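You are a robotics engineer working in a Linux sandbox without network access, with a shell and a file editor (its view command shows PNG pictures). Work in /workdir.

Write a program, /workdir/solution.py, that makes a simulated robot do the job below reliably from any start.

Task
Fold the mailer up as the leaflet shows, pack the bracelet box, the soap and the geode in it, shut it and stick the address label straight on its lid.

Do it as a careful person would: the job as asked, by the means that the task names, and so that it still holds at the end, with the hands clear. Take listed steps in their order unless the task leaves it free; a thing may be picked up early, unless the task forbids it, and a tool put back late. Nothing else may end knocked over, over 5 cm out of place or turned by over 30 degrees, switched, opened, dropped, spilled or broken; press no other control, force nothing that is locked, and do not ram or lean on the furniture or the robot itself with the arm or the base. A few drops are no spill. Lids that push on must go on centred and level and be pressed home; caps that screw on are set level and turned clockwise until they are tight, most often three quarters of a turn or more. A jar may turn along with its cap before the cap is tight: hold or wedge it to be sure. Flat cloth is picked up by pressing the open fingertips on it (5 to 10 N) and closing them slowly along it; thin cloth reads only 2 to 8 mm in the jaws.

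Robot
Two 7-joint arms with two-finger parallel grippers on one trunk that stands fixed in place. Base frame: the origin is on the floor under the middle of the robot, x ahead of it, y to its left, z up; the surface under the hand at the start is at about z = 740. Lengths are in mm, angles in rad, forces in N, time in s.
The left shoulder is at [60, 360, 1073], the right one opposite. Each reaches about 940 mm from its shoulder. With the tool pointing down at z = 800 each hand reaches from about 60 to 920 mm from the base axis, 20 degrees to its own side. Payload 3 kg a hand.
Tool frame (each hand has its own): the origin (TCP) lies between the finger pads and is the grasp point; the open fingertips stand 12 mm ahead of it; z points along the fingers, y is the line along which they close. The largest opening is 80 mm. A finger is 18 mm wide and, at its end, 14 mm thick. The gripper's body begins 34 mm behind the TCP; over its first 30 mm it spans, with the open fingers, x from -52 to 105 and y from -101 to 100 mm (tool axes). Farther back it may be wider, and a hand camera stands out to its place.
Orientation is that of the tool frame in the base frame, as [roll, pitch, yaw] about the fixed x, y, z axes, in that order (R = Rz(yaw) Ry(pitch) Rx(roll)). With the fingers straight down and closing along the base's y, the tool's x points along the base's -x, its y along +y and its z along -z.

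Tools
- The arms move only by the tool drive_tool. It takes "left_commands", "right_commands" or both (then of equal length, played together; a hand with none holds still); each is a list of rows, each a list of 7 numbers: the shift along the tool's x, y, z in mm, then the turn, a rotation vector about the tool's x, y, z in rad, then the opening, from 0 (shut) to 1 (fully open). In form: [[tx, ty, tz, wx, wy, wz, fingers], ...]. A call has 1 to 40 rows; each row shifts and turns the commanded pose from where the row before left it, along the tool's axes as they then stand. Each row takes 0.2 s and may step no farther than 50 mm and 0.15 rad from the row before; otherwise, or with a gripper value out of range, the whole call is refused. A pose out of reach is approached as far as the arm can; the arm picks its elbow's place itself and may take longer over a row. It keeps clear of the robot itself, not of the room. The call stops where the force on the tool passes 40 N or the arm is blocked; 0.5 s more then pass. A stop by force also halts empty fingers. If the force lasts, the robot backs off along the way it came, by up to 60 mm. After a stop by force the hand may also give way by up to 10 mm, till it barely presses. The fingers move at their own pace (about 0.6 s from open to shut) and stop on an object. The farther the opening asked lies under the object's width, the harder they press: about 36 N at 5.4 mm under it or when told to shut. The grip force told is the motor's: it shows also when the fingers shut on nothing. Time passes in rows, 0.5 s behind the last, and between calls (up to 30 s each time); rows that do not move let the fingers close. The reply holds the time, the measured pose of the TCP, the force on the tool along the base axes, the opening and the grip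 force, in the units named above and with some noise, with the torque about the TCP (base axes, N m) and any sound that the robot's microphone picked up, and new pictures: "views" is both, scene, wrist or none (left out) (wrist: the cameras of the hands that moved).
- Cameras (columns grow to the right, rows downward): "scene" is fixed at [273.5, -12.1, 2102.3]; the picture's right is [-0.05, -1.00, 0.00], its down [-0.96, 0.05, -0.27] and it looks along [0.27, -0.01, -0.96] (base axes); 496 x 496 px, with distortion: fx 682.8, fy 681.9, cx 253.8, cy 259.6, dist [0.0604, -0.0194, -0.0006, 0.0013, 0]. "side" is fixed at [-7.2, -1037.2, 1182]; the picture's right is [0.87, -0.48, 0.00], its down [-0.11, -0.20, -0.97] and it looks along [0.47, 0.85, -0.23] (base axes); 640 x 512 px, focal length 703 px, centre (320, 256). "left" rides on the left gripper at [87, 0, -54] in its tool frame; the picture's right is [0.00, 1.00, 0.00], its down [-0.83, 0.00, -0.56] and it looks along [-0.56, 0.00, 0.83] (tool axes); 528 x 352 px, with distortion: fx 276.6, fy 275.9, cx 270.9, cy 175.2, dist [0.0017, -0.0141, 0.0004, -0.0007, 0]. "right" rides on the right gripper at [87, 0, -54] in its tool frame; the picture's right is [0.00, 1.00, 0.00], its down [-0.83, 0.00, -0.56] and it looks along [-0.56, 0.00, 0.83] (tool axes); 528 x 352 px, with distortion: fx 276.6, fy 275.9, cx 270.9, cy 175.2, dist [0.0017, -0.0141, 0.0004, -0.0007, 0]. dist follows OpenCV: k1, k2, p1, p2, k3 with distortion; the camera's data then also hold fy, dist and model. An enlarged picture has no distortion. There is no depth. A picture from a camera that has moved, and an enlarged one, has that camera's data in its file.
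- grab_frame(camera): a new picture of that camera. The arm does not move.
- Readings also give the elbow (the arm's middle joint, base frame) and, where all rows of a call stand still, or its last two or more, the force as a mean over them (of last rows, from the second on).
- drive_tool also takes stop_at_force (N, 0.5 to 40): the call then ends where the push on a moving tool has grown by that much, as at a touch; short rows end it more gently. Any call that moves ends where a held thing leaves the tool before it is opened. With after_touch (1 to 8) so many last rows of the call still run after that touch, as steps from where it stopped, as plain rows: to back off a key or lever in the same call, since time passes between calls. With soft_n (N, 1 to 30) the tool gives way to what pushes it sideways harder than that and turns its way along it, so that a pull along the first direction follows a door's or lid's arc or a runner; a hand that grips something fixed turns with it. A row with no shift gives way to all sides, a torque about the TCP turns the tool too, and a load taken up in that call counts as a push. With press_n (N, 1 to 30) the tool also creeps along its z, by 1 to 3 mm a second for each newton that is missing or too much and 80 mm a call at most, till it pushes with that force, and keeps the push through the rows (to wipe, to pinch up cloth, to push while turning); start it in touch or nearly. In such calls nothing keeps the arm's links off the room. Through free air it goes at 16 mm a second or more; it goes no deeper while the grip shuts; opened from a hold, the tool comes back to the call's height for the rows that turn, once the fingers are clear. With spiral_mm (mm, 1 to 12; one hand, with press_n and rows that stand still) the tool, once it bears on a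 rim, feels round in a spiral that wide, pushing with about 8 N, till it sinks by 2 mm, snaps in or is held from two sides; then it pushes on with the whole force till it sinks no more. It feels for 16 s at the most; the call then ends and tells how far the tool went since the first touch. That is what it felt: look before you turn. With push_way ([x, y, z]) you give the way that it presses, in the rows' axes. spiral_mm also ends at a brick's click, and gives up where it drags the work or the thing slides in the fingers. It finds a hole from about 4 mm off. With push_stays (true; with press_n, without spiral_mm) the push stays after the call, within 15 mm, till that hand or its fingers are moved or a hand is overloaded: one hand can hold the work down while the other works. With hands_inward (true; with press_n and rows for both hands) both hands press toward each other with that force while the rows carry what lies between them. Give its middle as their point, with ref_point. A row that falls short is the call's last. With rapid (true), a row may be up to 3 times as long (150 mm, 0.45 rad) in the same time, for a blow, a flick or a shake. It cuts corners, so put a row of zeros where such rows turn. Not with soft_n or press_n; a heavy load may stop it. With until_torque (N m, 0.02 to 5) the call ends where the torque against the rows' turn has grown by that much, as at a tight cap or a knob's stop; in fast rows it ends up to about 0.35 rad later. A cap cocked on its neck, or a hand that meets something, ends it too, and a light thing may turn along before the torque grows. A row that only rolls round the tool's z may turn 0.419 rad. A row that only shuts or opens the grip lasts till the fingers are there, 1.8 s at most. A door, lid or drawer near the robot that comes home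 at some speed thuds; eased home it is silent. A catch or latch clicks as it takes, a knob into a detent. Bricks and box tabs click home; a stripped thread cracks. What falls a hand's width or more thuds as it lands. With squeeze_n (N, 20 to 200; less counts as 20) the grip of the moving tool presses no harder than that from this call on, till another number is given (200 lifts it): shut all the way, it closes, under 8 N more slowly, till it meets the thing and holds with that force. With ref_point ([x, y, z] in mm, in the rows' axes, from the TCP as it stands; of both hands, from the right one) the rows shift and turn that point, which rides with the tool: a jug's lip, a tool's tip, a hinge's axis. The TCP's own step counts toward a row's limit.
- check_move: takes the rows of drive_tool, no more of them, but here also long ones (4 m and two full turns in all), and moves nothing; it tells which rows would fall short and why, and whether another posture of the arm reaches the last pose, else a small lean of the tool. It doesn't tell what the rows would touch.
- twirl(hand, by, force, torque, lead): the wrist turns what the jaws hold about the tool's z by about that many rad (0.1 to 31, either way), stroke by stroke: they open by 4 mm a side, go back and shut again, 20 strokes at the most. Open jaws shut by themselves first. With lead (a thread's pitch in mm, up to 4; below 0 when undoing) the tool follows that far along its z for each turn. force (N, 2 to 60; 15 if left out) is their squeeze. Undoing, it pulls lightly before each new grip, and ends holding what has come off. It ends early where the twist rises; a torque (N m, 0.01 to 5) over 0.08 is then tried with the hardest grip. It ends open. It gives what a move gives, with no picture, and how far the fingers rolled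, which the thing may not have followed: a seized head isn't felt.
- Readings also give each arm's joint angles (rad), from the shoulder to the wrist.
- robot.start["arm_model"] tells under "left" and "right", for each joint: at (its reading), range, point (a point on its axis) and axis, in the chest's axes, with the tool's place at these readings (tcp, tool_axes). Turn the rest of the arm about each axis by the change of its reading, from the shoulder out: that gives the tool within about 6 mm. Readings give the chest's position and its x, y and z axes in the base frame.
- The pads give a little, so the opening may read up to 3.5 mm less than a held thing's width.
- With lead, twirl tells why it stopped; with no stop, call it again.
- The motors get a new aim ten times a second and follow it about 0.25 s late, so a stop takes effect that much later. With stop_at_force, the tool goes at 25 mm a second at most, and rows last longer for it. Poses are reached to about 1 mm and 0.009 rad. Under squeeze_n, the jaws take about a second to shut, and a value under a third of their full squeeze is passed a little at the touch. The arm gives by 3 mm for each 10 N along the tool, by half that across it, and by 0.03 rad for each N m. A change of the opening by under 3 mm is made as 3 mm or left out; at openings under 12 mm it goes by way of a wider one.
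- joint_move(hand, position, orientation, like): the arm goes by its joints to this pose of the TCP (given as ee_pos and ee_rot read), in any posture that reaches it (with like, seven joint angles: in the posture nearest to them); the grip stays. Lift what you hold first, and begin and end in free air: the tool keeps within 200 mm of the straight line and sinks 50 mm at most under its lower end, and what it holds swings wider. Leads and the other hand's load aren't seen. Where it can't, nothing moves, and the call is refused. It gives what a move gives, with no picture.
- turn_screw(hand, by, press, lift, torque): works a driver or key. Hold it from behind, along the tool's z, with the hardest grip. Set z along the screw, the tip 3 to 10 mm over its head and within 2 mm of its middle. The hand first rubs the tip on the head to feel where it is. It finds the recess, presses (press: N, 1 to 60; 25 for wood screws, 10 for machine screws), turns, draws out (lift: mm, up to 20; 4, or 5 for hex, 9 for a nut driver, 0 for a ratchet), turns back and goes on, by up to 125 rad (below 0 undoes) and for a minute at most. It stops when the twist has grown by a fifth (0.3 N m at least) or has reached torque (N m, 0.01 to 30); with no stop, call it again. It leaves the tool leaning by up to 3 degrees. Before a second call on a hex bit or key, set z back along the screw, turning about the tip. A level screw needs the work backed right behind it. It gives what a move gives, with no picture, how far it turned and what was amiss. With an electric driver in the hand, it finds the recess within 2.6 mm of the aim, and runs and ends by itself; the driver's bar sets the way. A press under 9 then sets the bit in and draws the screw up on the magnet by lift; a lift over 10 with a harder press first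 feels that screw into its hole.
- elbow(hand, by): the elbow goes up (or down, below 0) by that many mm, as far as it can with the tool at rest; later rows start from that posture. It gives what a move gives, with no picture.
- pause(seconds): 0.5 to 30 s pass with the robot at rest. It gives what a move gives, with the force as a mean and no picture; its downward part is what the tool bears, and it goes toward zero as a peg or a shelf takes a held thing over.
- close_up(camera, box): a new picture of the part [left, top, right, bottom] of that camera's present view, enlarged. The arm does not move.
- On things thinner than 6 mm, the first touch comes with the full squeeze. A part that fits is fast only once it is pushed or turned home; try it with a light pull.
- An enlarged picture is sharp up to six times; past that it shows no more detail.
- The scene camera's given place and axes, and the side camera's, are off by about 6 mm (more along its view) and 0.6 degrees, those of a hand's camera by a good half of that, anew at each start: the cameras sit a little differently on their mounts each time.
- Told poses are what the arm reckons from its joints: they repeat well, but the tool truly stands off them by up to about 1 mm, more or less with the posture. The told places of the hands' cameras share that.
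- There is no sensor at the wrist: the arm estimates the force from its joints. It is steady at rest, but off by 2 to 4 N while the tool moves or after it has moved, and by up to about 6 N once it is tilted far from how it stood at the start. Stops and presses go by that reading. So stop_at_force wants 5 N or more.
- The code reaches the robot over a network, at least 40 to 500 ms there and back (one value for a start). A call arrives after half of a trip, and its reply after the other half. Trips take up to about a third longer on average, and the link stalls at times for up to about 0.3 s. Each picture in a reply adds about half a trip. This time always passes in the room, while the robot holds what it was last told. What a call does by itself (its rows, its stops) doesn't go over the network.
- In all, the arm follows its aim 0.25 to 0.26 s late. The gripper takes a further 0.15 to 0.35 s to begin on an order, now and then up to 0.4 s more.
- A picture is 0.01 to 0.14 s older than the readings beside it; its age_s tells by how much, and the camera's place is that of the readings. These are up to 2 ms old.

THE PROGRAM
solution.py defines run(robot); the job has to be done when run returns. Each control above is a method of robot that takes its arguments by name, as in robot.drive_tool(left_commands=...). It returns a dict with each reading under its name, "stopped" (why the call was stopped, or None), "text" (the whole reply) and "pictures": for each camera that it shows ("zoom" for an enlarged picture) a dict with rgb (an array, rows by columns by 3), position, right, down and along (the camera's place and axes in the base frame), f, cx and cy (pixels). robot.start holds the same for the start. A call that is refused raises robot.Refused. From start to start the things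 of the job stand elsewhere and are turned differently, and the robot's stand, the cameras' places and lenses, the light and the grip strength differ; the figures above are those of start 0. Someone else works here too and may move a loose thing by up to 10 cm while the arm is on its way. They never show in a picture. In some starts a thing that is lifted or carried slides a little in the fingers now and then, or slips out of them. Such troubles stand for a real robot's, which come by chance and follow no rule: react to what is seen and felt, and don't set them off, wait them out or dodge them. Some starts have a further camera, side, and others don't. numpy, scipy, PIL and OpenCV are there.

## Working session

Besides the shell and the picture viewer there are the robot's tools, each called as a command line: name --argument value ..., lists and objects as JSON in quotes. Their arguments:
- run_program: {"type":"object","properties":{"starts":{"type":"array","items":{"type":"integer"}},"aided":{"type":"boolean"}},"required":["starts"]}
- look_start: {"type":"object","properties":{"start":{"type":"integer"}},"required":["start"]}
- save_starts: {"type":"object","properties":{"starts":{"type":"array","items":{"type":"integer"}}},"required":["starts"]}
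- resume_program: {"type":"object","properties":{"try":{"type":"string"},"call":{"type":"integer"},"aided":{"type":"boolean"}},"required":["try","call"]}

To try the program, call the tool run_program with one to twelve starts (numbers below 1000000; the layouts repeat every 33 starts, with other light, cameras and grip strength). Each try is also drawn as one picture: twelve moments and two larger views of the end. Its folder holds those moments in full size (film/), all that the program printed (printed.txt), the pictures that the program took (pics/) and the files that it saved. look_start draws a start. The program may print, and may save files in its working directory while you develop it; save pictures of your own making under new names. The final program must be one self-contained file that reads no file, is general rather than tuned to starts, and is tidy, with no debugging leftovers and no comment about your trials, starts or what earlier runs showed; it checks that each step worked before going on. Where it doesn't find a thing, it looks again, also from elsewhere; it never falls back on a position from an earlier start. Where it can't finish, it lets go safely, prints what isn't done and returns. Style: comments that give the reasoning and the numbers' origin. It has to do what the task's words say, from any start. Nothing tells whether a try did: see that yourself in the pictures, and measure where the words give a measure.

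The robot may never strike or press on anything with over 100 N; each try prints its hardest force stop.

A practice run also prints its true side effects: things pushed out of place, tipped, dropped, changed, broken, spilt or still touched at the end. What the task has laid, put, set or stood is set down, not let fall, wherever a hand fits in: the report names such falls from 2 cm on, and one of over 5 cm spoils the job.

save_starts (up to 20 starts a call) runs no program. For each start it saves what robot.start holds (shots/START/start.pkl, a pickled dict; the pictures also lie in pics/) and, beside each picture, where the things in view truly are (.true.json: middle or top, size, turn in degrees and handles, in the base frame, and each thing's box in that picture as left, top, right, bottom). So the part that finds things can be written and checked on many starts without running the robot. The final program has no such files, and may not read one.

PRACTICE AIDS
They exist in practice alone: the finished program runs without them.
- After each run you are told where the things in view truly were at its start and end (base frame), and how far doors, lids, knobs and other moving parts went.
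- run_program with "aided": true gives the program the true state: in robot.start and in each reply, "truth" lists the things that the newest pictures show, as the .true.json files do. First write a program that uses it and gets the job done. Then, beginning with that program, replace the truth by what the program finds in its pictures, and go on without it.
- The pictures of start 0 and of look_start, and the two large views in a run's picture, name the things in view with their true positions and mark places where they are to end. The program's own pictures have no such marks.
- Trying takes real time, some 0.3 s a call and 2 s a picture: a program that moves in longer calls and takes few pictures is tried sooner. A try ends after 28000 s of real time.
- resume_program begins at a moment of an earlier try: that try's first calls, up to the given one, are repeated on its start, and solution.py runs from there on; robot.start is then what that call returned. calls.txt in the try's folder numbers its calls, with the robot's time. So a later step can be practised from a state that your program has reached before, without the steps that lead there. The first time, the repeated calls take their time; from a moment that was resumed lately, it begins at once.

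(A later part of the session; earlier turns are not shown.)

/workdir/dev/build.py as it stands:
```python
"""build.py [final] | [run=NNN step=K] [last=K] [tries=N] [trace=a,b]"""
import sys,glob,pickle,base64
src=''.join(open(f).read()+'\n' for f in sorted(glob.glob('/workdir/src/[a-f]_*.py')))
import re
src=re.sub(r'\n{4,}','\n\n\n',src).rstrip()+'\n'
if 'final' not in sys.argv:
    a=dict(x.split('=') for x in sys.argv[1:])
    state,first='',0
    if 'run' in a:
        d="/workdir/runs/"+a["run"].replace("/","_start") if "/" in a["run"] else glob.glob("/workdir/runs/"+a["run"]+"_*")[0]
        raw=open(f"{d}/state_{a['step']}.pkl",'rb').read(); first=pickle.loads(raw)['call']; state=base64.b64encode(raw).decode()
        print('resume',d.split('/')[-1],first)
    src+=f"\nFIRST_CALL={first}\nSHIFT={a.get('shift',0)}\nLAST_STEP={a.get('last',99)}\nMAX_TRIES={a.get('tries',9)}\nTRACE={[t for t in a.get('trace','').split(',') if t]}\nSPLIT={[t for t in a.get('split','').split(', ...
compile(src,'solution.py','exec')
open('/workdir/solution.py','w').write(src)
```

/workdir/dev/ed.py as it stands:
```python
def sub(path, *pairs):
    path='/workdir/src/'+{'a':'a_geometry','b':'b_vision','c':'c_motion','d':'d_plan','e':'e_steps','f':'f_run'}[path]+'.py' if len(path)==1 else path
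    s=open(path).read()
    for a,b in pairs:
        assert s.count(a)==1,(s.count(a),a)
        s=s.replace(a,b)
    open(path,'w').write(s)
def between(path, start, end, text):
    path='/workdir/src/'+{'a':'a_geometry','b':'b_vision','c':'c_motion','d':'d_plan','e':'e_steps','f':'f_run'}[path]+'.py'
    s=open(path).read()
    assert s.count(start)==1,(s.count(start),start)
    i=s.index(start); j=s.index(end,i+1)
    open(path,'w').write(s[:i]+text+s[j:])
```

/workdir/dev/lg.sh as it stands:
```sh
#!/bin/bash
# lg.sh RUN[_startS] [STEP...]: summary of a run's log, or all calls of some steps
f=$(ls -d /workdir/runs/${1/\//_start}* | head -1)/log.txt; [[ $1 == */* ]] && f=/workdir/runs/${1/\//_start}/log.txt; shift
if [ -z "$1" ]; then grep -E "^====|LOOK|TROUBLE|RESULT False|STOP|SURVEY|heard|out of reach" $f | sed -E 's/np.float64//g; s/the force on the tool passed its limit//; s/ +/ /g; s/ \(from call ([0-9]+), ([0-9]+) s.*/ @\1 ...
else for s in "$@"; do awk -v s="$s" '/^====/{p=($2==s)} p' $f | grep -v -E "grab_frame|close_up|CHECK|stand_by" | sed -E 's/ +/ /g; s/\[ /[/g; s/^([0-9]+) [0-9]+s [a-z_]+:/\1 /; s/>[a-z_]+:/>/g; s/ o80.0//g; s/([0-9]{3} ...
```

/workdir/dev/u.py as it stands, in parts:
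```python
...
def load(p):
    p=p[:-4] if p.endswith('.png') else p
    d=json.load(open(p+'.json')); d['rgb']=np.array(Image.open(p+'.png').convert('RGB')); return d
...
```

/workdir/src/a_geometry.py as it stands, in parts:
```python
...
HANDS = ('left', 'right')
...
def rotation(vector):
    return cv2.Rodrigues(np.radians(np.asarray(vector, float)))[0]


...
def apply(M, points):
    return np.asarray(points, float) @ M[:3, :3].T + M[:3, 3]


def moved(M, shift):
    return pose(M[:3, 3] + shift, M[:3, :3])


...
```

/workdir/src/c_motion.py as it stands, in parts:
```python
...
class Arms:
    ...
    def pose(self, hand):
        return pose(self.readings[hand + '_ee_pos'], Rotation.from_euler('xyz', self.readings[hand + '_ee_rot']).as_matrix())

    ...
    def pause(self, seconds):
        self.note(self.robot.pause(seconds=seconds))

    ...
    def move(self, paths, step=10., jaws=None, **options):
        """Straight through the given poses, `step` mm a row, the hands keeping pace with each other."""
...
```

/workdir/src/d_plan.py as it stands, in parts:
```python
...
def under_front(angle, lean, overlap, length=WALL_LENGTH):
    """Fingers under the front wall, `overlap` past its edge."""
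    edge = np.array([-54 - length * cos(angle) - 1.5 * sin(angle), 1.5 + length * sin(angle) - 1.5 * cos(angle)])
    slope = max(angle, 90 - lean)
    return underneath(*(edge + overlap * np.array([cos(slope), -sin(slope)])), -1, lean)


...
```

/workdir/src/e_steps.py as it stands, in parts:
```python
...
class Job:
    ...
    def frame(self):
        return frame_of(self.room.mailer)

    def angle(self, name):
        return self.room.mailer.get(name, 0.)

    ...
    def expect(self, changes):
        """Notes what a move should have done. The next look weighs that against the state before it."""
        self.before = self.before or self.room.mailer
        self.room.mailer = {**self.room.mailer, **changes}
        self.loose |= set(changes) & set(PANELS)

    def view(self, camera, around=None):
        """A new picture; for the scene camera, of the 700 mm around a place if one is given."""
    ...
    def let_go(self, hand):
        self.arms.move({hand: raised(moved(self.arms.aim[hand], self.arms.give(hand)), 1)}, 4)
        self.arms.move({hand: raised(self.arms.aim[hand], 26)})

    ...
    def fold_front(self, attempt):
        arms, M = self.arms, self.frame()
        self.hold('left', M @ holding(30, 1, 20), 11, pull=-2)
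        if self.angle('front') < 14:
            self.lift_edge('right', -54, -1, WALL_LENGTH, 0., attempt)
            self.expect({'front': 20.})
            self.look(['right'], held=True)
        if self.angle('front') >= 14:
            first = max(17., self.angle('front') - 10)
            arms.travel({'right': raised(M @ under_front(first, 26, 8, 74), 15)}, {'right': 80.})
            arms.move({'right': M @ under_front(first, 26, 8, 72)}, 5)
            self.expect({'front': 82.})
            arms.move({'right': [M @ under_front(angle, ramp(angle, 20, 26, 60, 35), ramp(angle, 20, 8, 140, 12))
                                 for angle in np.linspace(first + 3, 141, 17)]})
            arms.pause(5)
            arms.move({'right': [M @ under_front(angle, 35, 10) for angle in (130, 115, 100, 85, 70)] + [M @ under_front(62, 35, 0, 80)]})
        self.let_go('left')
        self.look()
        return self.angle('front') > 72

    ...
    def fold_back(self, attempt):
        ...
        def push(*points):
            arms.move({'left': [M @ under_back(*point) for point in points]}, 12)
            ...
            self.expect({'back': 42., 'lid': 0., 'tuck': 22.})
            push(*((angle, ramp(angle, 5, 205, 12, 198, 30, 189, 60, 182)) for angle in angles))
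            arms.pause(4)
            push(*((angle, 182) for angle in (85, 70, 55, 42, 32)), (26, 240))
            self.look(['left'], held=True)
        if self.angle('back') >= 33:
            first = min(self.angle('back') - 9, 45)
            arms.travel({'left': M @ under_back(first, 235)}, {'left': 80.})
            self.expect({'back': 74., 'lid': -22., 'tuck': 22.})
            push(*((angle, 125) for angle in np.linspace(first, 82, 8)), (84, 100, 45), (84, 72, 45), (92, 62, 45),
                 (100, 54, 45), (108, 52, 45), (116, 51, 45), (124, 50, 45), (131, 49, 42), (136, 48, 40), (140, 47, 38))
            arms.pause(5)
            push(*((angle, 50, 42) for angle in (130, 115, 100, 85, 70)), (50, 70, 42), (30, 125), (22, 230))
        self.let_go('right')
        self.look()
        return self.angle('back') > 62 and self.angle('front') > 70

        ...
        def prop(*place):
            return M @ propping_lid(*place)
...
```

```bash
cd /workdir && cat > dev/tr.sh <<'E'
#!/bin/bash
# tr.sh RUN/START STEP HAND [drop-regex]: traced calls of one hand with the truth beside them
o=l; [ $3 == l ] && o=r
W=400 dev/lg.sh $1 $2 | sed -E "s/\|$o \[[^]]*\] F\[[^]]*\]( o[0-9.]+)? ?//; s/ STOP stopped in row/ STOP/; s/; the commanded.*//; s/${4:-zzz}//g" | awk '/ true /{sub(/^[0-9]+ true /,""); printf " => %s",$0; next}{printf "\n%s",$0}' | cut -c1-${W:-210}
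E
chmod +x dev/tr.sh; dev/tr.sh 075/3 12 r ' (l[a-z]+|L|T)=-?[0-9]+'
```

```text
==== 12 roll the right wall (from call 287, 502 s, real 0 s)
289 1653 travel 18 |r [522 -246 792.5] F[2 0 0] o79.7 => x=529 y=34 yaw=-88 F=75 B=70 ro=32 rt=6 ri=1
291 1654 move 6 |r [522 -246 792.5] F[2 0 0] o79.7 => x=529 y=34 yaw=-88 F=75 B=70 rfe=87 rt=6 ri=1
293 1655 grip 1 |r [522 -246 792.5] F[2 0 0] o79.7 => x=530 y=37 yaw=-88 F=89 B=68 rfe=87 rt=6 ri=1
295 1658 move 2 |r [522 -246 792.6] F[2 0 0] o79.7 => x=530 y=37 yaw=-88 F=90 B=68 rfe=87 rt=6 ri=1
297 1661 move 5 |r [522 -215 780.4] F[2 0 -1] o79.7 => x=531 y=37 yaw=-88 F=90 B=68 ro=31 rt=6 ri=1
299 1663 move 21 |r [519 -71. 813.4] F[2 0 3] o79.3 => x=531 y=37 yaw=-88 F=90 rbe=97 rfe=90 ro=90 rt=53 ri=13
301 1666 move 1 |r [519 -71. 812.9] F[2 2 3] o79.8 => x=531 y=37 yaw=-88 F=87 rbe=97 rfe=90 ro=90 rt=53 ri=12
303 1667 move 6 |r [519 -71. 812.9] F[3 0 2] o79.7 => x=531 y=37 yaw=-88 F=83 rbe=98 rfe=90 ro=90 rt=54 ri=12
306 1669 travel 32 |r [519 -70.8 812.9] F[1 1 3] o79.8 => x=531 y=38 yaw=-88 F=81 B=68 rbe=96 rfe=89 ro=89 rt=57 ri=10
308 1670 move 25 |r [519 -70.7 812.8] F[1 1 2] o79.8 => x=528 y=38 yaw=-86 F=81 rbe=90 rfe=90 ro=90 rt=57 ri=9
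310 1673 move 1 |r [518 -69.3 810 ] F[2 2 3] => x=528 y=38 yaw=-86 F=81 rbe=90 rfe=90 ro=90 rt=60 ri=10
312 1676 move 3 |r [519 -60.8 804.8] F[0 0 5] o60.3 => x=524 y=37 yaw=-82 F=81 rbe=90 rfe=91 ro=90 rt=67 ri=16
314 1676 move 2 |r [519 -55.5 805.8] F[2 0 3] o48.2 => x=523 y=37 yaw=-81 F=82 rbe=90 rfe=90 ro=90 rt=70 ri=15
316 1676 move 2 |r [518 -50.7 808.2] F[2 1 3] o38.2 => x=521 y=38 yaw=-80 F=82 rbe=90 rfe=90 ro=90 rt=72 ri=12
318 1677 move 11 |r [518 -43.8 772 ] F[0 2 2] o38.4 => x=520 y=36 yaw=-79 F=84 B=90 rbe=90 rfe=90 ro=90 rt=89 ri=59
320 1678 move 3 |r [518 -50.5 771.8] F[1 2 1] o25.4 => x=521 y=35 yaw=-79 F=84 B=90 rbe=90 rfe=90 ro=90 rt=89 ri=73
322 1679 move 2 |r [518 -53.6 772.2] F[0 1 2] o19.8 => x=522 y=35 yaw=-81 F=82 B=90 rbe=89 rfe=89 ro=89 rt=80 ri=89
324 1683 move 2 |r [518 -56.8 773.2] F[2 0 0] o9.4 => x=534 y=34 yaw=-89 F=82 rbe=90 rfe=90 ro=90 rt=70 ri=110
326 1684 pause pause |r [518 -56.6 773 ] F[0 0 1] o9.4
327 1688 grip 1 |r [518 -56.5 773.7] F[0 1 -1] o9.4 => x=533 y=34 yaw=-88 F=82 rbe=90 rfe=90 ro=90 rt=70 ri=110
329 1689 pause pause |r [518 -56.7 773.6] F[0 1 0] o10.7
330 1690 land 1 |r [518 -56.4 772.4] F[1 0 3] o11.1 => x=531 y=34 yaw=-87 F=82 rbe=90 rfe=90 ro=90 rt=69 ri=109
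332 1690 land 2 |r [518 -56.8 769.4] F[2 2 1] o11.1 => x=530 y=34 yaw=-86 F=82 B=90 rbe=90 rfe=90 ro=90 rt=69 ri=109
334 1690 land 2 |r [518 -56.9 768.9] F[2 3 6] o11.1 => x=529 y=34 yaw=-86 F=82 B=90 rbe=90 rfe=90 ro=90 rt=69 ri=109
336 1690 land 2 |r [518 -56.8 768.9] F[2 2 11] o11.1 => x=529 y=34 yaw=-86 F=82 B=90 rbe=90 rfe=90 ro=90 rt=70 ri=109
338 1690 land 2 |r [518 -56.8 768.6] F[0 0 18] o11.1 => x=529 y=34 yaw=-86 F=82 B=90 rbe=90 rfe=90 ro=90 rt=70 ri=109
340 1690 land 2 |r [518 -56.8 768.5] F[0 2 24] o11.1 => x=529 y=34 yaw=-86 F=82 B=90 rbe=90 rfe=90 ro=90 rt=70 ri=109
342 1692 move 4 |r [517 -57.1 769 ] F[0 1 2] o11.1 => x=529 y=34 yaw=-86 F=82 B=90 rbe=90 rfe=90 ro=90 rt=69 ri=109
344 1683 move 3 |r [518 -57.7 773.5] F[1 1 -2] o9.2 => x=533 y=33 yaw=-88 F=82 rbe=90 rfe=90 ro=90 rt=70 ri=110
346 1684 pause pause |r [518 -57.6 773.5] F[1 1 -2] o9.2
347 1688 grip 1 |r [518 -57.5 773.3] F[1 2 0] o10.8 => x=533 y=33 yaw=-88 F=82 B=90 rbe=90 rfe=90 ro=90 rt=70 ri=108
349 1689 pause pause |r [518 -57.6 773.3] F[1 1 -1] o9.2
350 1690 land 1 |r [518 -57.6 773.2] F[0 0 4] o9.2 => x=532 y=33 yaw=-88 F=82 rbe=90 rfe=90 ro=90 rt=70 ri=110
352 1690 land 2 |r [518 -57.5 773.1] F[2 0 10] o9.4 => x=532 y=33 yaw=-88 F=82 rbe=90 rfe=90 ro=90 rt=70 ri=110
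354 1690 land 2 |r [519 -57.2 771.8] F[3 -1 12] o9.2 => x=532 y=34 yaw=-88 F=82 rbe=90 rfe=90 ro=90 rt=70 ri=110
356 1690 land 2 |r [519 -57.2 771.8] F[2 0 18] o9.2 => x=532 y=34 yaw=-88 F=82 rbe=90 rfe=90 ro=90 rt=70 ri=110
358 1690 land 2 |r [519 -57.1 771.7] F[2 -1 24] o9.4 => x=532 y=34 yaw=-88 F=82 rbe=90 rfe=90 ro=90 rt=70 ri=110
360 1690 land 2 |r [519 -57. 771 ] F[2 -2 28] o9.4 => x=532 y=34 yaw=-88 F=82 rbe=90 rfe=90 ro=90 rt=77 ri=104
362 1692 move 4 |r [518 -57.3 770.5] F[2 1 3] o9.4 => x=531 y=33 yaw=-88 F=83 rbe=90 rfe=90 ro=90 rt=79 ri=102
364 1697 move 12 |r [517 -57.2 770.6] F[0 1 4] o9.4 => x=531 y=34 yaw=-88 F=83 B=90 rbe=90 rfe=90 ro=90 rt=79 ri=102
366 1698 grip 1 |r [517 -57.3 770.6] F[1 1 -1] => x=531 y=33 yaw=-88 F=83 B=90 rbe=90 rfe=89 ro=90 rt=78 ri=101
368 1699 move 8 |r [517 -57.8 847.1] F[2 1 0] => x=531 y=33 yaw=-88 F=83 B=90 rbe=90 rfe=89 ro=90 rt=78 ri=101 => x=531 y=33 yaw=-88 rfe=89 ro=90 rt=78 ri=101
 LOOK x=530 y=34 yaw=-88 F=85 B=89(+3.7)(-5.9) rbe=83 rfe=82(-7.5) ro=89 rt=90(+12.0) ri=90(-11.2) [1.2s 0.98]
 RESULT False
```

```bash
cd /workdir && cat dev/old/e15.py | head -30; ls runs/045*; cat runs/045*/printed.txt | cut -c1-220 | head -40
```

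```text
def exp(robot):
    b=Bot(robot); b.open=dict(left=0,right=0); M=b.M=T([594,57,740],Rz(-88)); rep=mkrep(b,'F B L ro rt ri lo lt li rbe lbe')
    lift2(b,M,rep); M=b.M=truthM(b)
    one_side(b,M,1,rep,first=True); rep('right done'); M=b.M=truthM(b)
    one_side(b,M,-1,rep); rep('left done')
    zoom_at(b,'scene',M[:3,3],60)
calls.txt
film
film.png
pics
printed.txt
solution.py
(142, 47, 38) l [ 0.6 26.9 33. ] F [-1.1 12.7 11.9] 79.4 F=82 B=134 L=-44 [581 -96 741 -2]
(147, 46, 34) l [ 0.8 25.2 31.5] F [-1.7 11.8 14.9] 79.4 F=82 B=137 L=-49 [581 -96 741 -2]
(152, 45, 30) l [ 1.  25.3 31.5] F [-5.9 16.4 22.5] 79.4 F=82 B=137 L=-47 [581 -96 741 -2]
rest r [ -0.9 -91.9 142.7] F [-1.6  1.1 -2.3] 79.4 F=82 B=77 L=-21 tuck=20 [580 -96 741 -2]
```

```bash
cd /workdir
python3 - <<'E'
exec(open('/workdir/dev/ed.py').read())
sub('e',
("self.expect({'front': 82.})","self.expect({'front': 88.})"),
("for angle in np.linspace(first + 3, 141, 17)]})","for angle in np.linspace(first + 3, 153, 19)]})"),
("""for angle in (130, 115, 100, 85, 70)] + [M @ under_front(62""","""for angle in (142, 130, 115, 100, 85, 70)] + [M @ under_front(62"""),
("self.expect({'back': 74., 'lid': -22., 'tuck': 22.})","self.expect({'back': 88., 'lid': -22., 'tuck': 22.})"),
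("""(131, 49, 42), (136, 48, 40), (140, 47, 38))
            arms.pause(5)
            push(*((angle, 50, 42) for angle in (130, 115, 100, 85, 70)), (50, 70, 42), (30, 125), (22, 230))
        self.let_go('right')
""","""(131, 49, 42), (136, 48, 40))
            arms.pause(3)
            push((132, 48, 40))
        self.let_go('right')
        if self.angle('back') >= 80:
            arms.move({'right': arms.aim['right'] @ pose([0, 0, -70])})
            arms.move({'right': moved(arms.aim['right'], -90 * M[:3, 1] + [0, 0, 50])})
            push(*((angle, 48, 40) for angle in (138, 144, 150, 156)))
            arms.pause(5)
            push(*((angle, 48, 42) for angle in (145, 132, 115, 100, 85, 70)), (50, 70, 42), (30, 125), (22, 230))
"""))
E
python3 dev/build.py run=070/11 step=3 last=6 tries=2 trace=fold_back,fold_front
```

```text
resume 070_start11 105
```

resume_program --try "070_start11" --call 105 --aided true

```text
start 11: the program ran to its end; ended at 376 s after 169 calls; force stops 1, the hardest at 52 N; side effects: none; picture: runs/076_start11/film.png
truly, at the start (base frame, mm): mailer middle [619.0, -86.0, 742.0], turned -68.0 degrees; bracelet box middle [567.0, 256.0, 749.0], turned 58.0 degrees; mailer inside top [623.0, -84.0, 743.0], turned -68.0 degrees; soap middle [716.0, 211.0, 749.0], turned -117.0 degrees; geode middle [792.0, 308.0, 749.0], turned 87.0 degrees; address label middle [495.0, -317.0, 815.0], turned -96.0 degrees; label feeder middle [555.0, -323.0, 777.0], turned -96.0 degrees; mailer right front ear middle [586.0, -222.0, 742.0], turned to -0.0 degrees (shut 90.0, open 0.0); mailer front wall middle [542.0, -117.0, 742.0], turned to -0.0 degrees (shut 90.0, open 0.0); mailer right outer wall middle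 [665.0, -199.0, 742.0], turned to -0.0 degrees (shut 90.0, open 0.0); mailer right wall top middle [677.0, -229.0, 742.0], turned to -0.0 degrees (shut 90.0, open 0.0); mailer right inner wall middle [689.0, -258.0, 742.0], turned to -0.0 degrees (shut 90.0, open 0.0); mailer left inner wall middle [549.0, 87.0, 742.0], turned to -0.0 degrees (shut 90.0, open 0.0); mailer left back ear middle [652.0, 50.0, 742.0], turned to -0.0 degrees (shut 90.0, open 0.0); mailer left lid wing middle [733.0, 72.0, 742.0], turned to -0.0 degrees (shut 90.0, open 0.0); mailer left front ear middle [501.0, -11.0, 742.0], turned to -0.0 degrees (shut 90.0, open 0.0)
truly, at the end (base frame, mm): mailer middle [550.0, 180.0, 741.0], turned -90.0 degrees; bracelet box middle [692.0, 425.0, 749.0], turned 89.0 degrees; mailer inside top [554.0, 180.0, 743.0], turned -90.0 degrees; soap middle [790.0, 521.0, 749.0], turned -180.0 degrees; geode middle [805.0, 314.0, 749.0], turned -11.0 degrees; address label middle [495.0, -317.0, 815.0], turned -96.0 degrees; mailer left lid wing middle [656.0, 283.0, 838.0], turned to 0.1 degrees (shut 90.0, open 0.0); mailer right lid wing middle [657.0, 77.0, 838.0], turned to 0.1 degrees (shut 90.0, open 0.0); mailer tuck flap middle [697.0, 180.0, 903.0], turned to 16.1 degrees (shut 90.0, open 0.0); mailer right front ear middle [489.0, 66.0, 768.0], turned to -12.4 degrees (shut 90.0, open 0.0); mailer left front ear middle [488.0, 292.0, 768.0], turned to -12.4 degrees (shut 90.0, open 0.0); mailer left back ear middle [617.0, 293.0, 766.0], turned to -9.0 degrees (shut 90.0, open 0.0); mailer right back ear middle [618.0, 67.0, 766.0], turned to -9.0 degrees (shut 90.0, open 0.0); mailer left inner wall middle [549.0, 366.0, 742.0], turned to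 -0.0 degrees (shut 90.0, open 0.0); mailer right inner wall middle [551.0, -7.0, 742.0], turned to -0.0 degrees (shut 90.0, open 0.0); mailer lid middle [656.0, 180.0, 838.0], turned to -16.6 degrees (shut 90.0, open 0.0)
truly, parts that move: mailer right front ear turns from 90 (shut) to 0 (open) degrees: -0 at the start, -27.9 to 0.1 on the way, -12.4 at the end; mailer front wall turns from 90 (shut) to 0 (open) degrees: -0 at the start, -0 to 146.7 on the way, 84.3 at the end; mailer right outer wall turns from 90 (shut) to 0 (open) degrees: -0 at the start, -0 to 0.2 on the way, 0.1 at the end; mailer right wall top turns from 90 (shut) to 0 (open) degrees: -0 at the start, -0 to -0 on the way, 0 at the end; mailer right inner wall turns from 90 (shut) to 0 (open) degrees: -0 at the start, -0 to -0 on the way, -0 at the end; mailer left inner wall turns from 90 (shut) to 0 (open) degrees: -0 at the start, -0 to -0 on the way, -0 at the end; mailer left back ear turns from 90 (shut) to 0 (open) degrees: -0 at the start, -25 to 0.9 on the way, -9 at the end; mailer left lid wing turns from 90 (shut) to 0 (open) degrees: -0 at the start, -0 to 0.1 on the way, 0.1 at the end
fold the front wall: stopped in row 9 (left hand): the force on the tool passed its limit at 52 N (the readings are from after the stop); the commanded pose is now the measured one
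274 calls, 375 s, real 285 s
```

```bash
cd /workdir && W=190 dev/tr.sh 076/11 3 r | head -32;  W=190 dev/tr.sh 076/11 5 l | tail -22
```

```text
==== 3 fold the front wall (from call 107, 148 s, real 0 s)
109 1475>1443 travel 13  => x=565 y=49 yaw=0 lbe=1
111 1475>1444 land 3  => x=565 y=49 yaw=0 lbe=1
113 1475>1444 land 11  => x=566 y=48 yaw=0 lbe=1
115 1475>1446 move 2  => x=566 y=48 yaw=0 lbe=1
118 1477>1459 travel 18 |r [590 -84.9 780.7] F[-1 -1 0] o0.0 => x=566 y=48 yaw=0 lbe=1
120 1477>1460 feel 4 |r [591 -83.3 757.2] F[0 1 -1] o0.0 => x=566 y=48 yaw=0 lbe=1
122 1477>1460 feel 6 |r [590 -83.7 752.2] F[-4 -2 6] o0.0 => x=566 y=48 yaw=0 lbe=1
124 1477>1461 move 1 |r [591 -84.2 752.8] F[-1 0 0] o0.0 => x=566 y=48 yaw=0 lbe=1
126 1477>1464 move 8 |r [591 -76.7 753.1] F[-3 -8 2] o0.0 => x=566 y=48 yaw=0 lbe=1
128 1477>1469 move 10 |r [592 -70.4 777.8] F[-3 -1 -1] o0.0 STOP 9 (left hand): the force on the tool passed its limit at 52 N (the readings => x=566 y=51 yaw=1 F=6 lbe=1
 TROUBLE stopped in row 9 (left hand): the force on the tool passed its limit at 52 N (the readings are from after the stop)
130 1935 withdraw pause |r [592 -70.9 777.4] F[-2 -2 0] o0.0
131 1935 withdraw 11 
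132 1935 withdraw 11 |r [591 -70.6 832.2] F[1 1 1] o0.0
 LOOK x=566 y=51 yaw=0 F=0(-5.8) [0.2s 0.99]
139 1475>1443 travel 13  => x=566 y=51 yaw=1 F=6 lbe=1
141 1475>1444 land 3  => x=566 y=51 yaw=1 F=6 lbe=1
143 1475>1444 land 11  => x=566 y=51 yaw=1 F=6 lbe=1
145 1475>1446 move 2  => x=566 y=51 yaw=1 F=6 lbe=1
148 1477>1459 travel 18 |r [593 -81.4 780.4] F[-1 -1 1] o0.0 => x=566 y=51 yaw=1 F=6 lbe=1
150 1477>1460 feel 3 |r [591 -81.6 756.7] F[0 0 1] o0.0 => x=566 y=51 yaw=1 F=6 lbe=1
152 1477>1460 feel 6 |r [591 -82.3 752.4] F[-3 -2 8] o0.0 => x=566 y=51 yaw=1 F=6 lbe=1
154 1477>1461 move 1 |r [591 -82.4 752.4] F[0 -1 1] o0.0 => x=566 y=51 yaw=1 F=6 lbe=1
156 1477>1464 move 7 |r [591 -73.8 752.3] F[-1 -5 0] o0.0 => x=566 y=51 yaw=1 F=5 lbe=1
158 1477>1469 move 10 |r [591 -55. 791.2] F[-3 -4 -3] o0.0 => x=566 y=51 yaw=1 F=49 lbe=1
160 1477>1470 pause pause |r [591 -54.7 791.5] F[-4 -4 -2] o0.0
161 1477>1471 move 7 |r [591 -80.5 806.3] F[-1 -2 0] o0.0 => x=566 y=51 yaw=1 F=24 lbe=1 => x=566 y=51 yaw=1 F=24 lbe=1
 LOOK x=566 y=51 yaw=0 F=24 [0.1s 0.99]
169 1482 travel 12 |r [566 -82.1 777.4] F[0 -1 0] o79.9 => x=566 y=51 yaw=1 F=24 lbe=1
171 1483 move 4 |r [566 -81.6 760.1] F[1 -1 1] o79.9 => x=566 y=51 yaw=1 F=24 lbe=1
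212 1510>1444 land 3  => x=566 y=50 yaw=0 F=85 lbe=1 lfe=-12 rfe=-12
214 1510>1444 land 12  => x=566 y=50 yaw=0 F=84 lbe=1 lfe=-12 rfe=-12
216 1510>1446 move 2  => x=566 y=50 yaw=0 F=84 lbe=1 lfe=-12 rfe=-12
219 1513 travel 11 |l [564 350 780.8] F[0 0 3] o79.9 => x=566 y=50 yaw=0 F=84 T=21 lbe=1 lfe=-12 rfe=-12
221 1514 move 8 |l [564 323 757.7] F[1 5 2] o79.9 => x=567 y=50 yaw=0 F=84 T=23 lfe=-12 rfe=-12
223 1519 move 30 |l [567 95.1 922.6] F[0 16 3] o79.9 the right forearm leant on something, up to 19 N => x=568 y=51 yaw=0 F=84 B=85 L=15 T=20 lfe=-12 rfe=-12
225 1520 pause pause |l [567 94.9 922.4] F[0 16 4] o79.9 the right forearm leant on something, up to 20 N
226 1521 move 25 |l [564 335 845.6] F[0 1 5] o79.9 the right forearm leant on something, up to 17 N => x=568 y=51 yaw=0 F=84 B=43 L=4 T=21 lbe=1 lfe=-12 rfe=-12 => x=568 y=51 yaw=0 F=84 B=43
 LOOK x=566(-1.8) y=51 yaw=0 F=79(-4.5) B=48(+5.1) L=-3 T=23 lfe=0(+12.4) rfe=0(+12.4) [0.2s 0.97]
236 1525 travel 12 |l [565 301 888.9] F[0 1 5] o79.9 => x=568 y=51 yaw=0 F=84 B=43 L=4 T=21 lbe=1 lfe=-12 rfe=-12
238 1527 move 38 |l [565 88.1 784 ] F[-3 9 16] o79.9 the right forearm leant on something, up to 4 N => x=568 y=51 yaw=0 F=84 B=131 L=-35 lfe=-12 rfe=-12
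240 1529 pause pause |l [565 88. 783.9] F[-2 9 16] o79.9 
241 1530 move 1 |l [565 88.6 783.8] F[3 4 10] o79.9 => x=568 y=51 yaw=0 F=84 B=131 L=-34 lfe=-12 rfe=-12
243 1531>1449 move 4  => x=568 y=51 yaw=0 F=84 B=130 L=-33 lfe=-12 rfe=-12
245 1531>1450 move 3  => x=568 y=51 yaw=0 F=84 B=130 L=-34 lfe=-12 rfe=-12
247 1533 move 7  => x=568 y=50 yaw=0 F=84 B=130 L=-32 T=12
249 1534 move 11  => x=568 y=49 yaw=0 F=84 B=132 L=-15 T=16
251 1535 move 4 |l [567 77. 776.5] F[-1 6 26] o79.9 => x=569 y=43 yaw=0 F=84 B=142 L=-15 T=16 lbe=-7 rbe=-7
253 1536 pause pause |l [567 74.6 773 ] F[2 1 18] o79.9 
254 1537 move 28 |l [564 334 827.7] F[2 0 4] o79.9 => x=568 y=32 yaw=0 F=84 B=84 L=-14 T=16 lfe=-12 rfe=-12 => x=568 y=32 yaw=0 F=84 B=84 L=-14 T=16 lbe=-9 lfe=-12 rfe=-12
 LOOK x=568 y=31 yaw=0 F=81 B=81(-2.5) L=-10(+4.5) T=13(-2.8) lbe=0(+9.0) lfe=0(+12.4) rfe=0(+12.4) [0.4s 0.99]
 RESULT True
```

```bash
cd /workdir && grep -c leant runs/0[67]*/log.txt | grep -v ':0'; grep -h leant runs/0[67]*/log.txt | cut -c1-230 | head; grep -n elbow runs/076*/log.txt | cut -c1-250; W=190 dev/tr.sh 076/11 3 r | tail -9;  W=190 dev/tr.sh 076/11 5 r | head -9
```

```text
runs/076_start11/log.txt:4
223 292s fold_back:1519 move 30 |l [567.4  95.1 922.6] F[ 0 16  3] o79.9 the right forearm leant on something, up to 19 N
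225 296s fold_back:1520 pause pause |l [567.5  94.9 922.4] F[ 0 16  4] o79.9 |r [567.2  26.6 757.2] F[-6 -3 20] o79.9 the right forearm leant on something, up to 20 N
226 302s fold_back:1521 move 25 |l [564.6 335.3 845.6] F[0 1 5] o79.9 the right forearm leant on something, up to 17 N
238 318s fold_back:1527 move 38 |l [565.9  88.1 784. ] F[-3  9 16] o79.9 the right forearm leant on something, up to 4 N
122:231 306s fold_back:1522>look:1198>stand_by:1190 travel elbow |l [ 515.5  311.1 1048. ] F[1 2 0] o79.9 left hand out of reach, approached as far as the arm can: row 1
169 1482 travel 12 |r [566 -82.1 777.4] F[0 -1 0] o79.9 => x=566 y=51 yaw=1 F=24 lbe=1
171 1483 move 4 |r [566 -81.6 760.1] F[1 -1 1] o79.9 => x=566 y=51 yaw=1 F=24 lbe=1
173 1485 move 20 |r [567 19.2 774.7] F[-7 -10 16] o79.9 => x=566 y=51 yaw=1 F=145 lbe=1 lfe=-20 rfe=-20
175 1487 pause pause |r [567 20.2 773.6] F[-6 -8 14] o79.9
176 1488 move 14 |r [566 -55.3 815.9] F[0 -1 -1] o79.9 => x=566 y=51 yaw=1 F=85 lbe=1 lfe=-12 rfe=-12
178 1489>1449 move 4  => x=566 y=51 yaw=1 F=85 lbe=1 lfe=-12 rfe=-12
180 1489>1450 move 3  => x=566 y=51 yaw=1 F=85 lbe=1 lfe=-12 rfe=-12 => x=566 y=51 yaw=1 F=85 lfe=-12 rfe=-12
 LOOK x=566 y=51 yaw=0 F=84 lfe=0(+12.4) rfe=0(+12.4) [0.2s 0.99]
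 RESULT True

==== 5 fold the back wall (from call 208, 270 s, real 138 s)
210 1510>1443 travel 14 |r [566 27.7 784.7] F[-1 -1 2] o79.9 => x=566 y=50 yaw=0 F=85 lbe=1 lfe=-12 rfe=-12
212 1510>1444 land 3 |r [566 26.6 761.8] F[-1 0 1] o79.9 => x=566 y=50 yaw=0 F=85 lbe=1 lfe=-12 rfe=-12
214 1510>1444 land 12 |r [565 26.7 756.9] F[-4 -2 24] o79.9 => x=566 y=50 yaw=0 F=84 lbe=1 lfe=-12 rfe=-12
216 1510>1446 move 2 |r [565 26.7 756.9] F[-4 -6 24] o79.9 => x=566 y=50 yaw=0 F=84 lbe=1 lfe=-12 rfe=-12
219 1513 travel 11  => x=566 y=50 yaw=0 F=84 T=21 lbe=1 lfe=-12 rfe=-12
221 1514 move 8  => x=567 y=50 yaw=0 F=84 T=23 lfe=-12 rfe=-12
223 1519 move 30 the right forearm leant on something, up to 19 N => x=568 y=51 yaw=0 F=84 B=85 L=15 T=20 lfe=-12 rfe=-12
```

View /workdir/runs/076_start11/film.png

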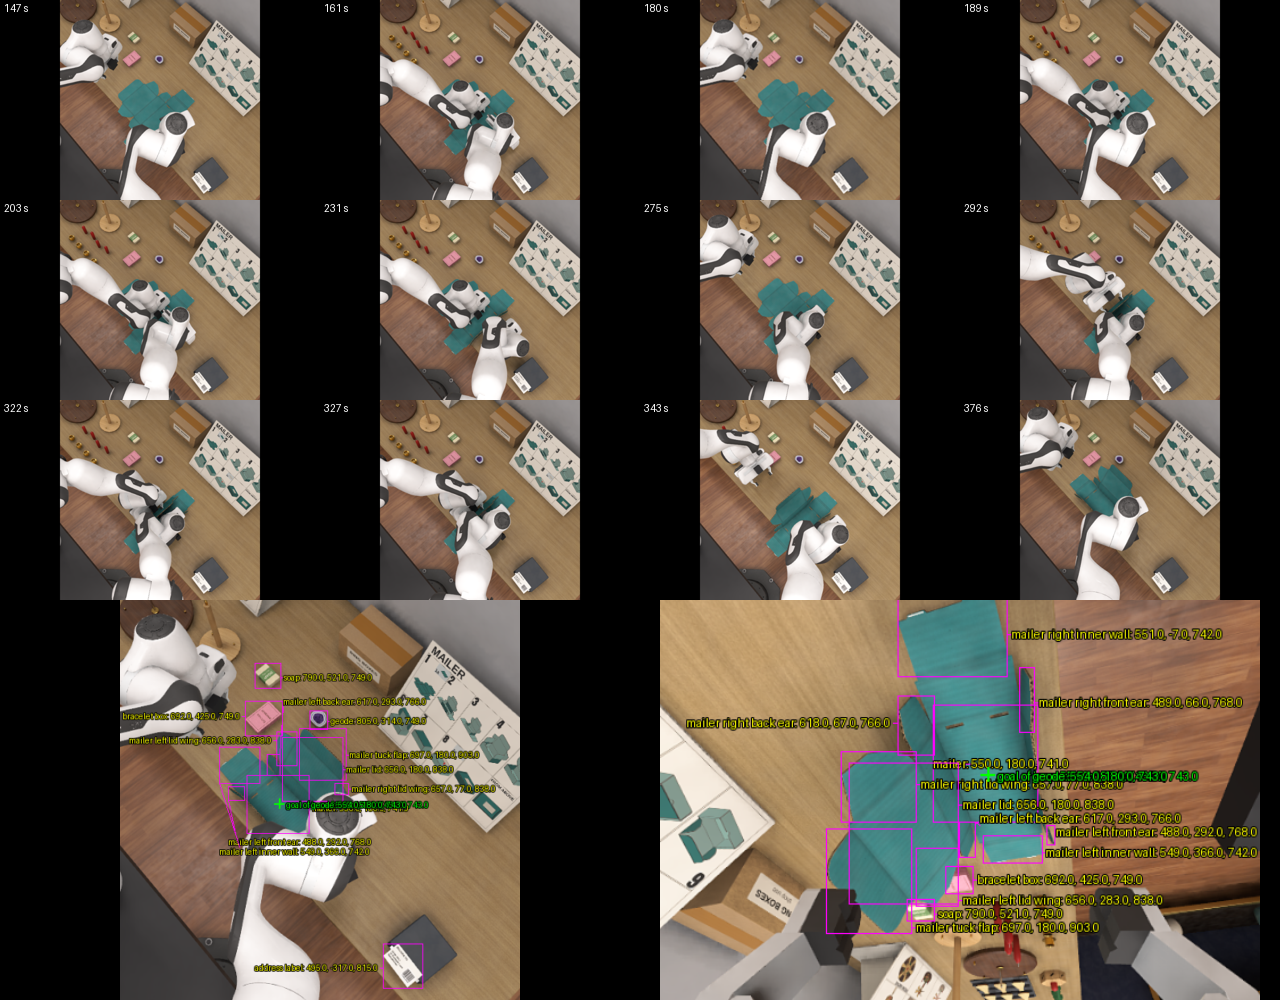

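```bash
cd /workdir
cat > dev/x2.py <<'E'
def experiment(job):
    arms, M = job.arms, job.frame()
    def joints(hand):
        model = job.robot.start['arm_model'][hand]
        T, J = pose(arms.readings['chest position'], np.transpose(arms.readings['chest axes'])), []
        for point, axis, at, angle in zip(model['point'], model['axis'], model['at'], arms.readings[hand + '_joint angles']):
            J.append(apply(T, point))
            R = rotation(np.degrees(angle - at) * np.array(axis))
            T = T @ pose(point - R @ point, R)
        return np.rint(J).astype(int)
    for h in HANDS:
        print(h[0], np.round(arms.readings[h + '_joint angles'], 2).tolist(), arms.readings[h + '_elbow'], joints(h)[[1, 3, 4, 6]].tolist())
    job.view('right'); job.view('left')
    job.view('scene', [560, 0, 900])
    try:
        job.robot.grab_frame(camera='side')
    except Exception: pass
E
python3 dev/build.py run=076/11 step=5 exp=x2; python3 -c "
import pickle,numpy as np
m=pickle.load(open('/workdir/shots/0/start.pkl','rb'))['arm_model']
for h in m: print(h,m[h])
for s in range(20):
    d=pickle.load(open(f'/workdir/shots/{s}/start.pkl','rb')); print(s,d['left_joint angles'],d['right_joint angles'])
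" | head -8
```

```text
resume 076_start11 208
left {'at': [0.02653, 0.07453, 0.00175, 2.20453, 0.00035, 0.86167, 0.02897], 'range': [[-2.86234, 2.86234], [-1.72788, 1.72788], [-2.86234, 2.86234], [0.10472, 3.03687], [-2.86234, 2.86234], [-0.57596, 3.12414], [-3.64774, 2.07694]], 'point': [[60.0, 360.0, 0.0], [60.0, 360.0, 0.0], [83.5, 359.4, 315.1], [165.8, 357.0, 309.0], [510.9, 347.2, 121.8], [510.9, 347.2, 121.8], [599.0, 344.7, 14.9]], 'axis': [[0.0, 0.0, -1.0], [0.0266, 0.9996, 0.0], [-0.0745, 0.002, -0.9972], [0.0283, 0.9996, -0.0001], [-0.7592, 0.0216, 0.6505], [0.028, 0.9996, -0.0004], [-0.0008, 0.0005, 1.0]], 'slides': [False, False, False, False, False, False, False], 'tcp': [599.1, 344.7, -85.1], 'tool_axes': [[-1.0, -0.0009, -0.0008], [-0.0009, 1.0, -0.0005], [0.0008, -0.0005, -1.0]]}
right {'at': [0.21642, 0.22113, 0.07522, 1.9258, -0.01955, 0.99623, 0.30037], 'range': [[-2.86234, 2.86234], [-1.72788, 1.72788], [-2.86234, 2.86234], [0.10472, 3.03687], [-2.86234, 2.86234], [-0.57596, 3.12414], [-3.64774, 2.07694]], 'point': [[60.0, -360.0, 0.0], [60.0, -360.0, 0.0], [127.7, -345.1, 308.3], [204.8, -321.8, 290.3], [555.9, -214.8, 150.5], [555.9, -214.8, 150.5], [639.8, -188.7, 43.4]], 'axis': [[0.0, 0.0, 1.0], [-0.2147, 0.9767, 0.0], [0.2142, 0.0471, 0.9756], [-0.2857, 0.9582, 0.0165], [0.8014, 0.2483, -0.5442], [-0.2959, 0.9552, 0.0002], [-0.0009, -0.0001, -1.0]], 'slides': [False, False, False, False, False, False, False], 'tcp': [639.7, -188.7, -56.6], 'tool_axes': [[-1.0, 0.0001, 0.0009], [0.0001, 1.0, -0.0001], [-0.0009, -0.0001, -1.0]]}
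0 [0.026, 0.075, 0.002, 2.204, 0.0, 0.862, 0.03] [0.216, 0.222, 0.075, 1.925, -0.019, 0.997, 0.3]
1 [0.03, 0.009, 0.016, 2.037, 0.002, 1.096, 0.045] [0.394, -0.021, 0.082, 2.117, 0.002, 1.047, 0.475]
2 [-0.951, -0.361, 0.0, 2.512, 0.002, 0.993, -0.949] [0.23, -0.031, 0.129, 2.114, 0.003, 1.059, 0.356]
3 [0.126, -0.185, 0.101, 2.279, 0.021, 1.045, 0.215] [0.105, -0.36, 0.079, 2.438, 0.031, 1.063, 0.162]
4 [0.038, -0.278, 0.065, 2.335, 0.019, 1.082, 0.089] [0.349, 0.134, 0.101, 2.101, -0.017, 0.906, 0.461]
5 [0.204, -0.14, 0.086, 2.388, 0.016, 0.894, 0.279] [0.119, -0.017, 0.079, 2.197, 0.0, 0.962, 0.197]
```

resume_program --try "076_start11" --call 221 --aided false

```text
start 11: the program ran to its end; ended at 287 s after 6 calls; force stops 1, the hardest at 52 N; side effects: mailer is still touched; mailer flap is still touched; picture: runs/077_start11/film.png
truly, at the start (base frame, mm): mailer middle [619.0, -86.0, 742.0], turned -68.0 degrees; bracelet box middle [567.0, 256.0, 749.0], turned 58.0 degrees; mailer inside top [623.0, -84.0, 743.0], turned -68.0 degrees; soap middle [716.0, 211.0, 749.0], turned -117.0 degrees; geode middle [792.0, 308.0, 749.0], turned 87.0 degrees; address label middle [495.0, -317.0, 815.0], turned -96.0 degrees; label feeder middle [555.0, -323.0, 777.0], turned -96.0 degrees; mailer right front ear middle [586.0, -222.0, 742.0], turned to -0.0 degrees (shut 90.0, open 0.0); mailer front wall middle [542.0, -117.0, 742.0], turned to -0.0 degrees (shut 90.0, open 0.0); mailer right outer wall middle [665.0, -199.0, 742.0], turned to -0.0 degrees (shut 90.0, open 0.0); mailer right wall top middle [677.0, -229.0, 742.0], turned to -0.0 degrees (shut 90.0, open 0.0); mailer right inner wall middle [689.0, -258.0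, 742.0], turned to -0.0 degrees (shut 90.0, open 0.0); mailer left inner wall middle [549.0, 87.0, 742.0], turned to -0.0 degrees (shut 90.0, open 0.0); mailer left back ear middle [652.0, 50.0, 742.0], turned to -0.0 degrees (shut 90.0, open 0.0); mailer left lid wing middle [733.0, 72.0, 742.0], turned to -0.0 degrees (shut 90.0, open 0.0); mailer left front ear middle [501.0, -11.0, 742.0], turned to -0.0 degrees (shut 90.0, open 0.0)
truly, at the end (base frame, mm): mailer middle [567.0, 50.0, 741.0], turned 0.0 degrees; bracelet box middle [692.0, 425.0, 749.0], turned 89.0 degrees; mailer inside top [567.0, 54.0, 743.0], turned 0.0 degrees; soap middle [790.0, 521.0, 749.0], turned -180.0 degrees; geode middle [805.0, 314.0, 749.0], turned -11.0 degrees; address label middle [495.0, -317.0, 815.0], turned -96.0 degrees; mailer tuck flap middle [565.0, 291.0, 752.0], turned to 23.4 degrees (shut 90.0, open 0.0); mailer front wall middle [567.0, -7.0, 770.0], turned to 83.9 degrees (shut 90.0, open 0.0); mailer back wall middle [566.0, 134.0, 741.0], turned to -0.0 degrees (shut 90.0, open 0.0); mailer lid middle [565.0, 215.0, 741.0], turned to 0.0 degrees (shut 90.0, open 0.0); mailer left front ear middle [454.0, -12.0, 768.0], turned to -12.4 degrees (shut 90.0, open 0.0); mailer right front ear middle [680.0, -11.0, 768.0], turned to -12.4 degrees (shut 90.0, open 0.0); mailer left outer wall middle [444.0, 49.0, 742.0], turned to 0.0 degrees (shut 90.0, open 0.0); mailer right outer wall middle [689.0, 51.0, 742.0], turned to 0.0 degrees (shut 90.0, open 0.0); mailer right lid wing middle [668.0, 216.0, 742.0], turned to 0.1 degrees (shut 90.0, open 0.0); mailer left lid wing middle [462.0, 215.0, 742.0], turned to 0.1 degrees (shut 90.0, open 0.0)
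truly, parts that move: mailer right front ear turns from 90 (shut) to 0 (open) degrees: -0 at the start, -27.9 to 0.1 on the way, -12.4 at the end; mailer front wall turns from 90 (shut) to 0 (open) degrees: -0 at the start, -0 to 146.7 on the way, 83.9 at the end; mailer right outer wall turns from 90 (shut) to 0 (open) degrees: -0 at the start, -0 to 0.2 on the way, 0 at the end; mailer right wall top turns from 90 (shut) to 0 (open) degrees: -0 at the start, -0 to -0 on the way, -0 at the end; mailer right inner wall turns from 90 (shut) to 0 (open) degrees: -0 at the start, -0 to -0 on the way, -0 at the end; mailer left inner wall turns from 90 (shut) to 0 (open) degrees: -0 at the start, -0 to -0 on the way, -0 at the end; mailer left back ear turns from 90 (shut) to 0 (open) degrees: -0 at the start, -0 to 0.9 on the way, 0.9 at the end; mailer left lid wing turns from 90 (shut) to 0 (open) degrees: -0 at the start, -0 to 0.1 on the way, 0.1 at the end
l [-0.33, 0.56, 0.34, 2.28, 0.64, 0.42, -2.2] [290.0, 410.9, 1299.1] [[59, 360, 1073], [289, 411, 1300], [493, 360, 968], [564, 365, 849]]
r [0.56, 0.74, 0.09, 1.92, 0.6, 0.35, -1.5] [287.0, -208.0, 1251.9] [[59, -360, 1073], [286, -208, 1253], [478, -44, 952], [566, -5, 852]]
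```

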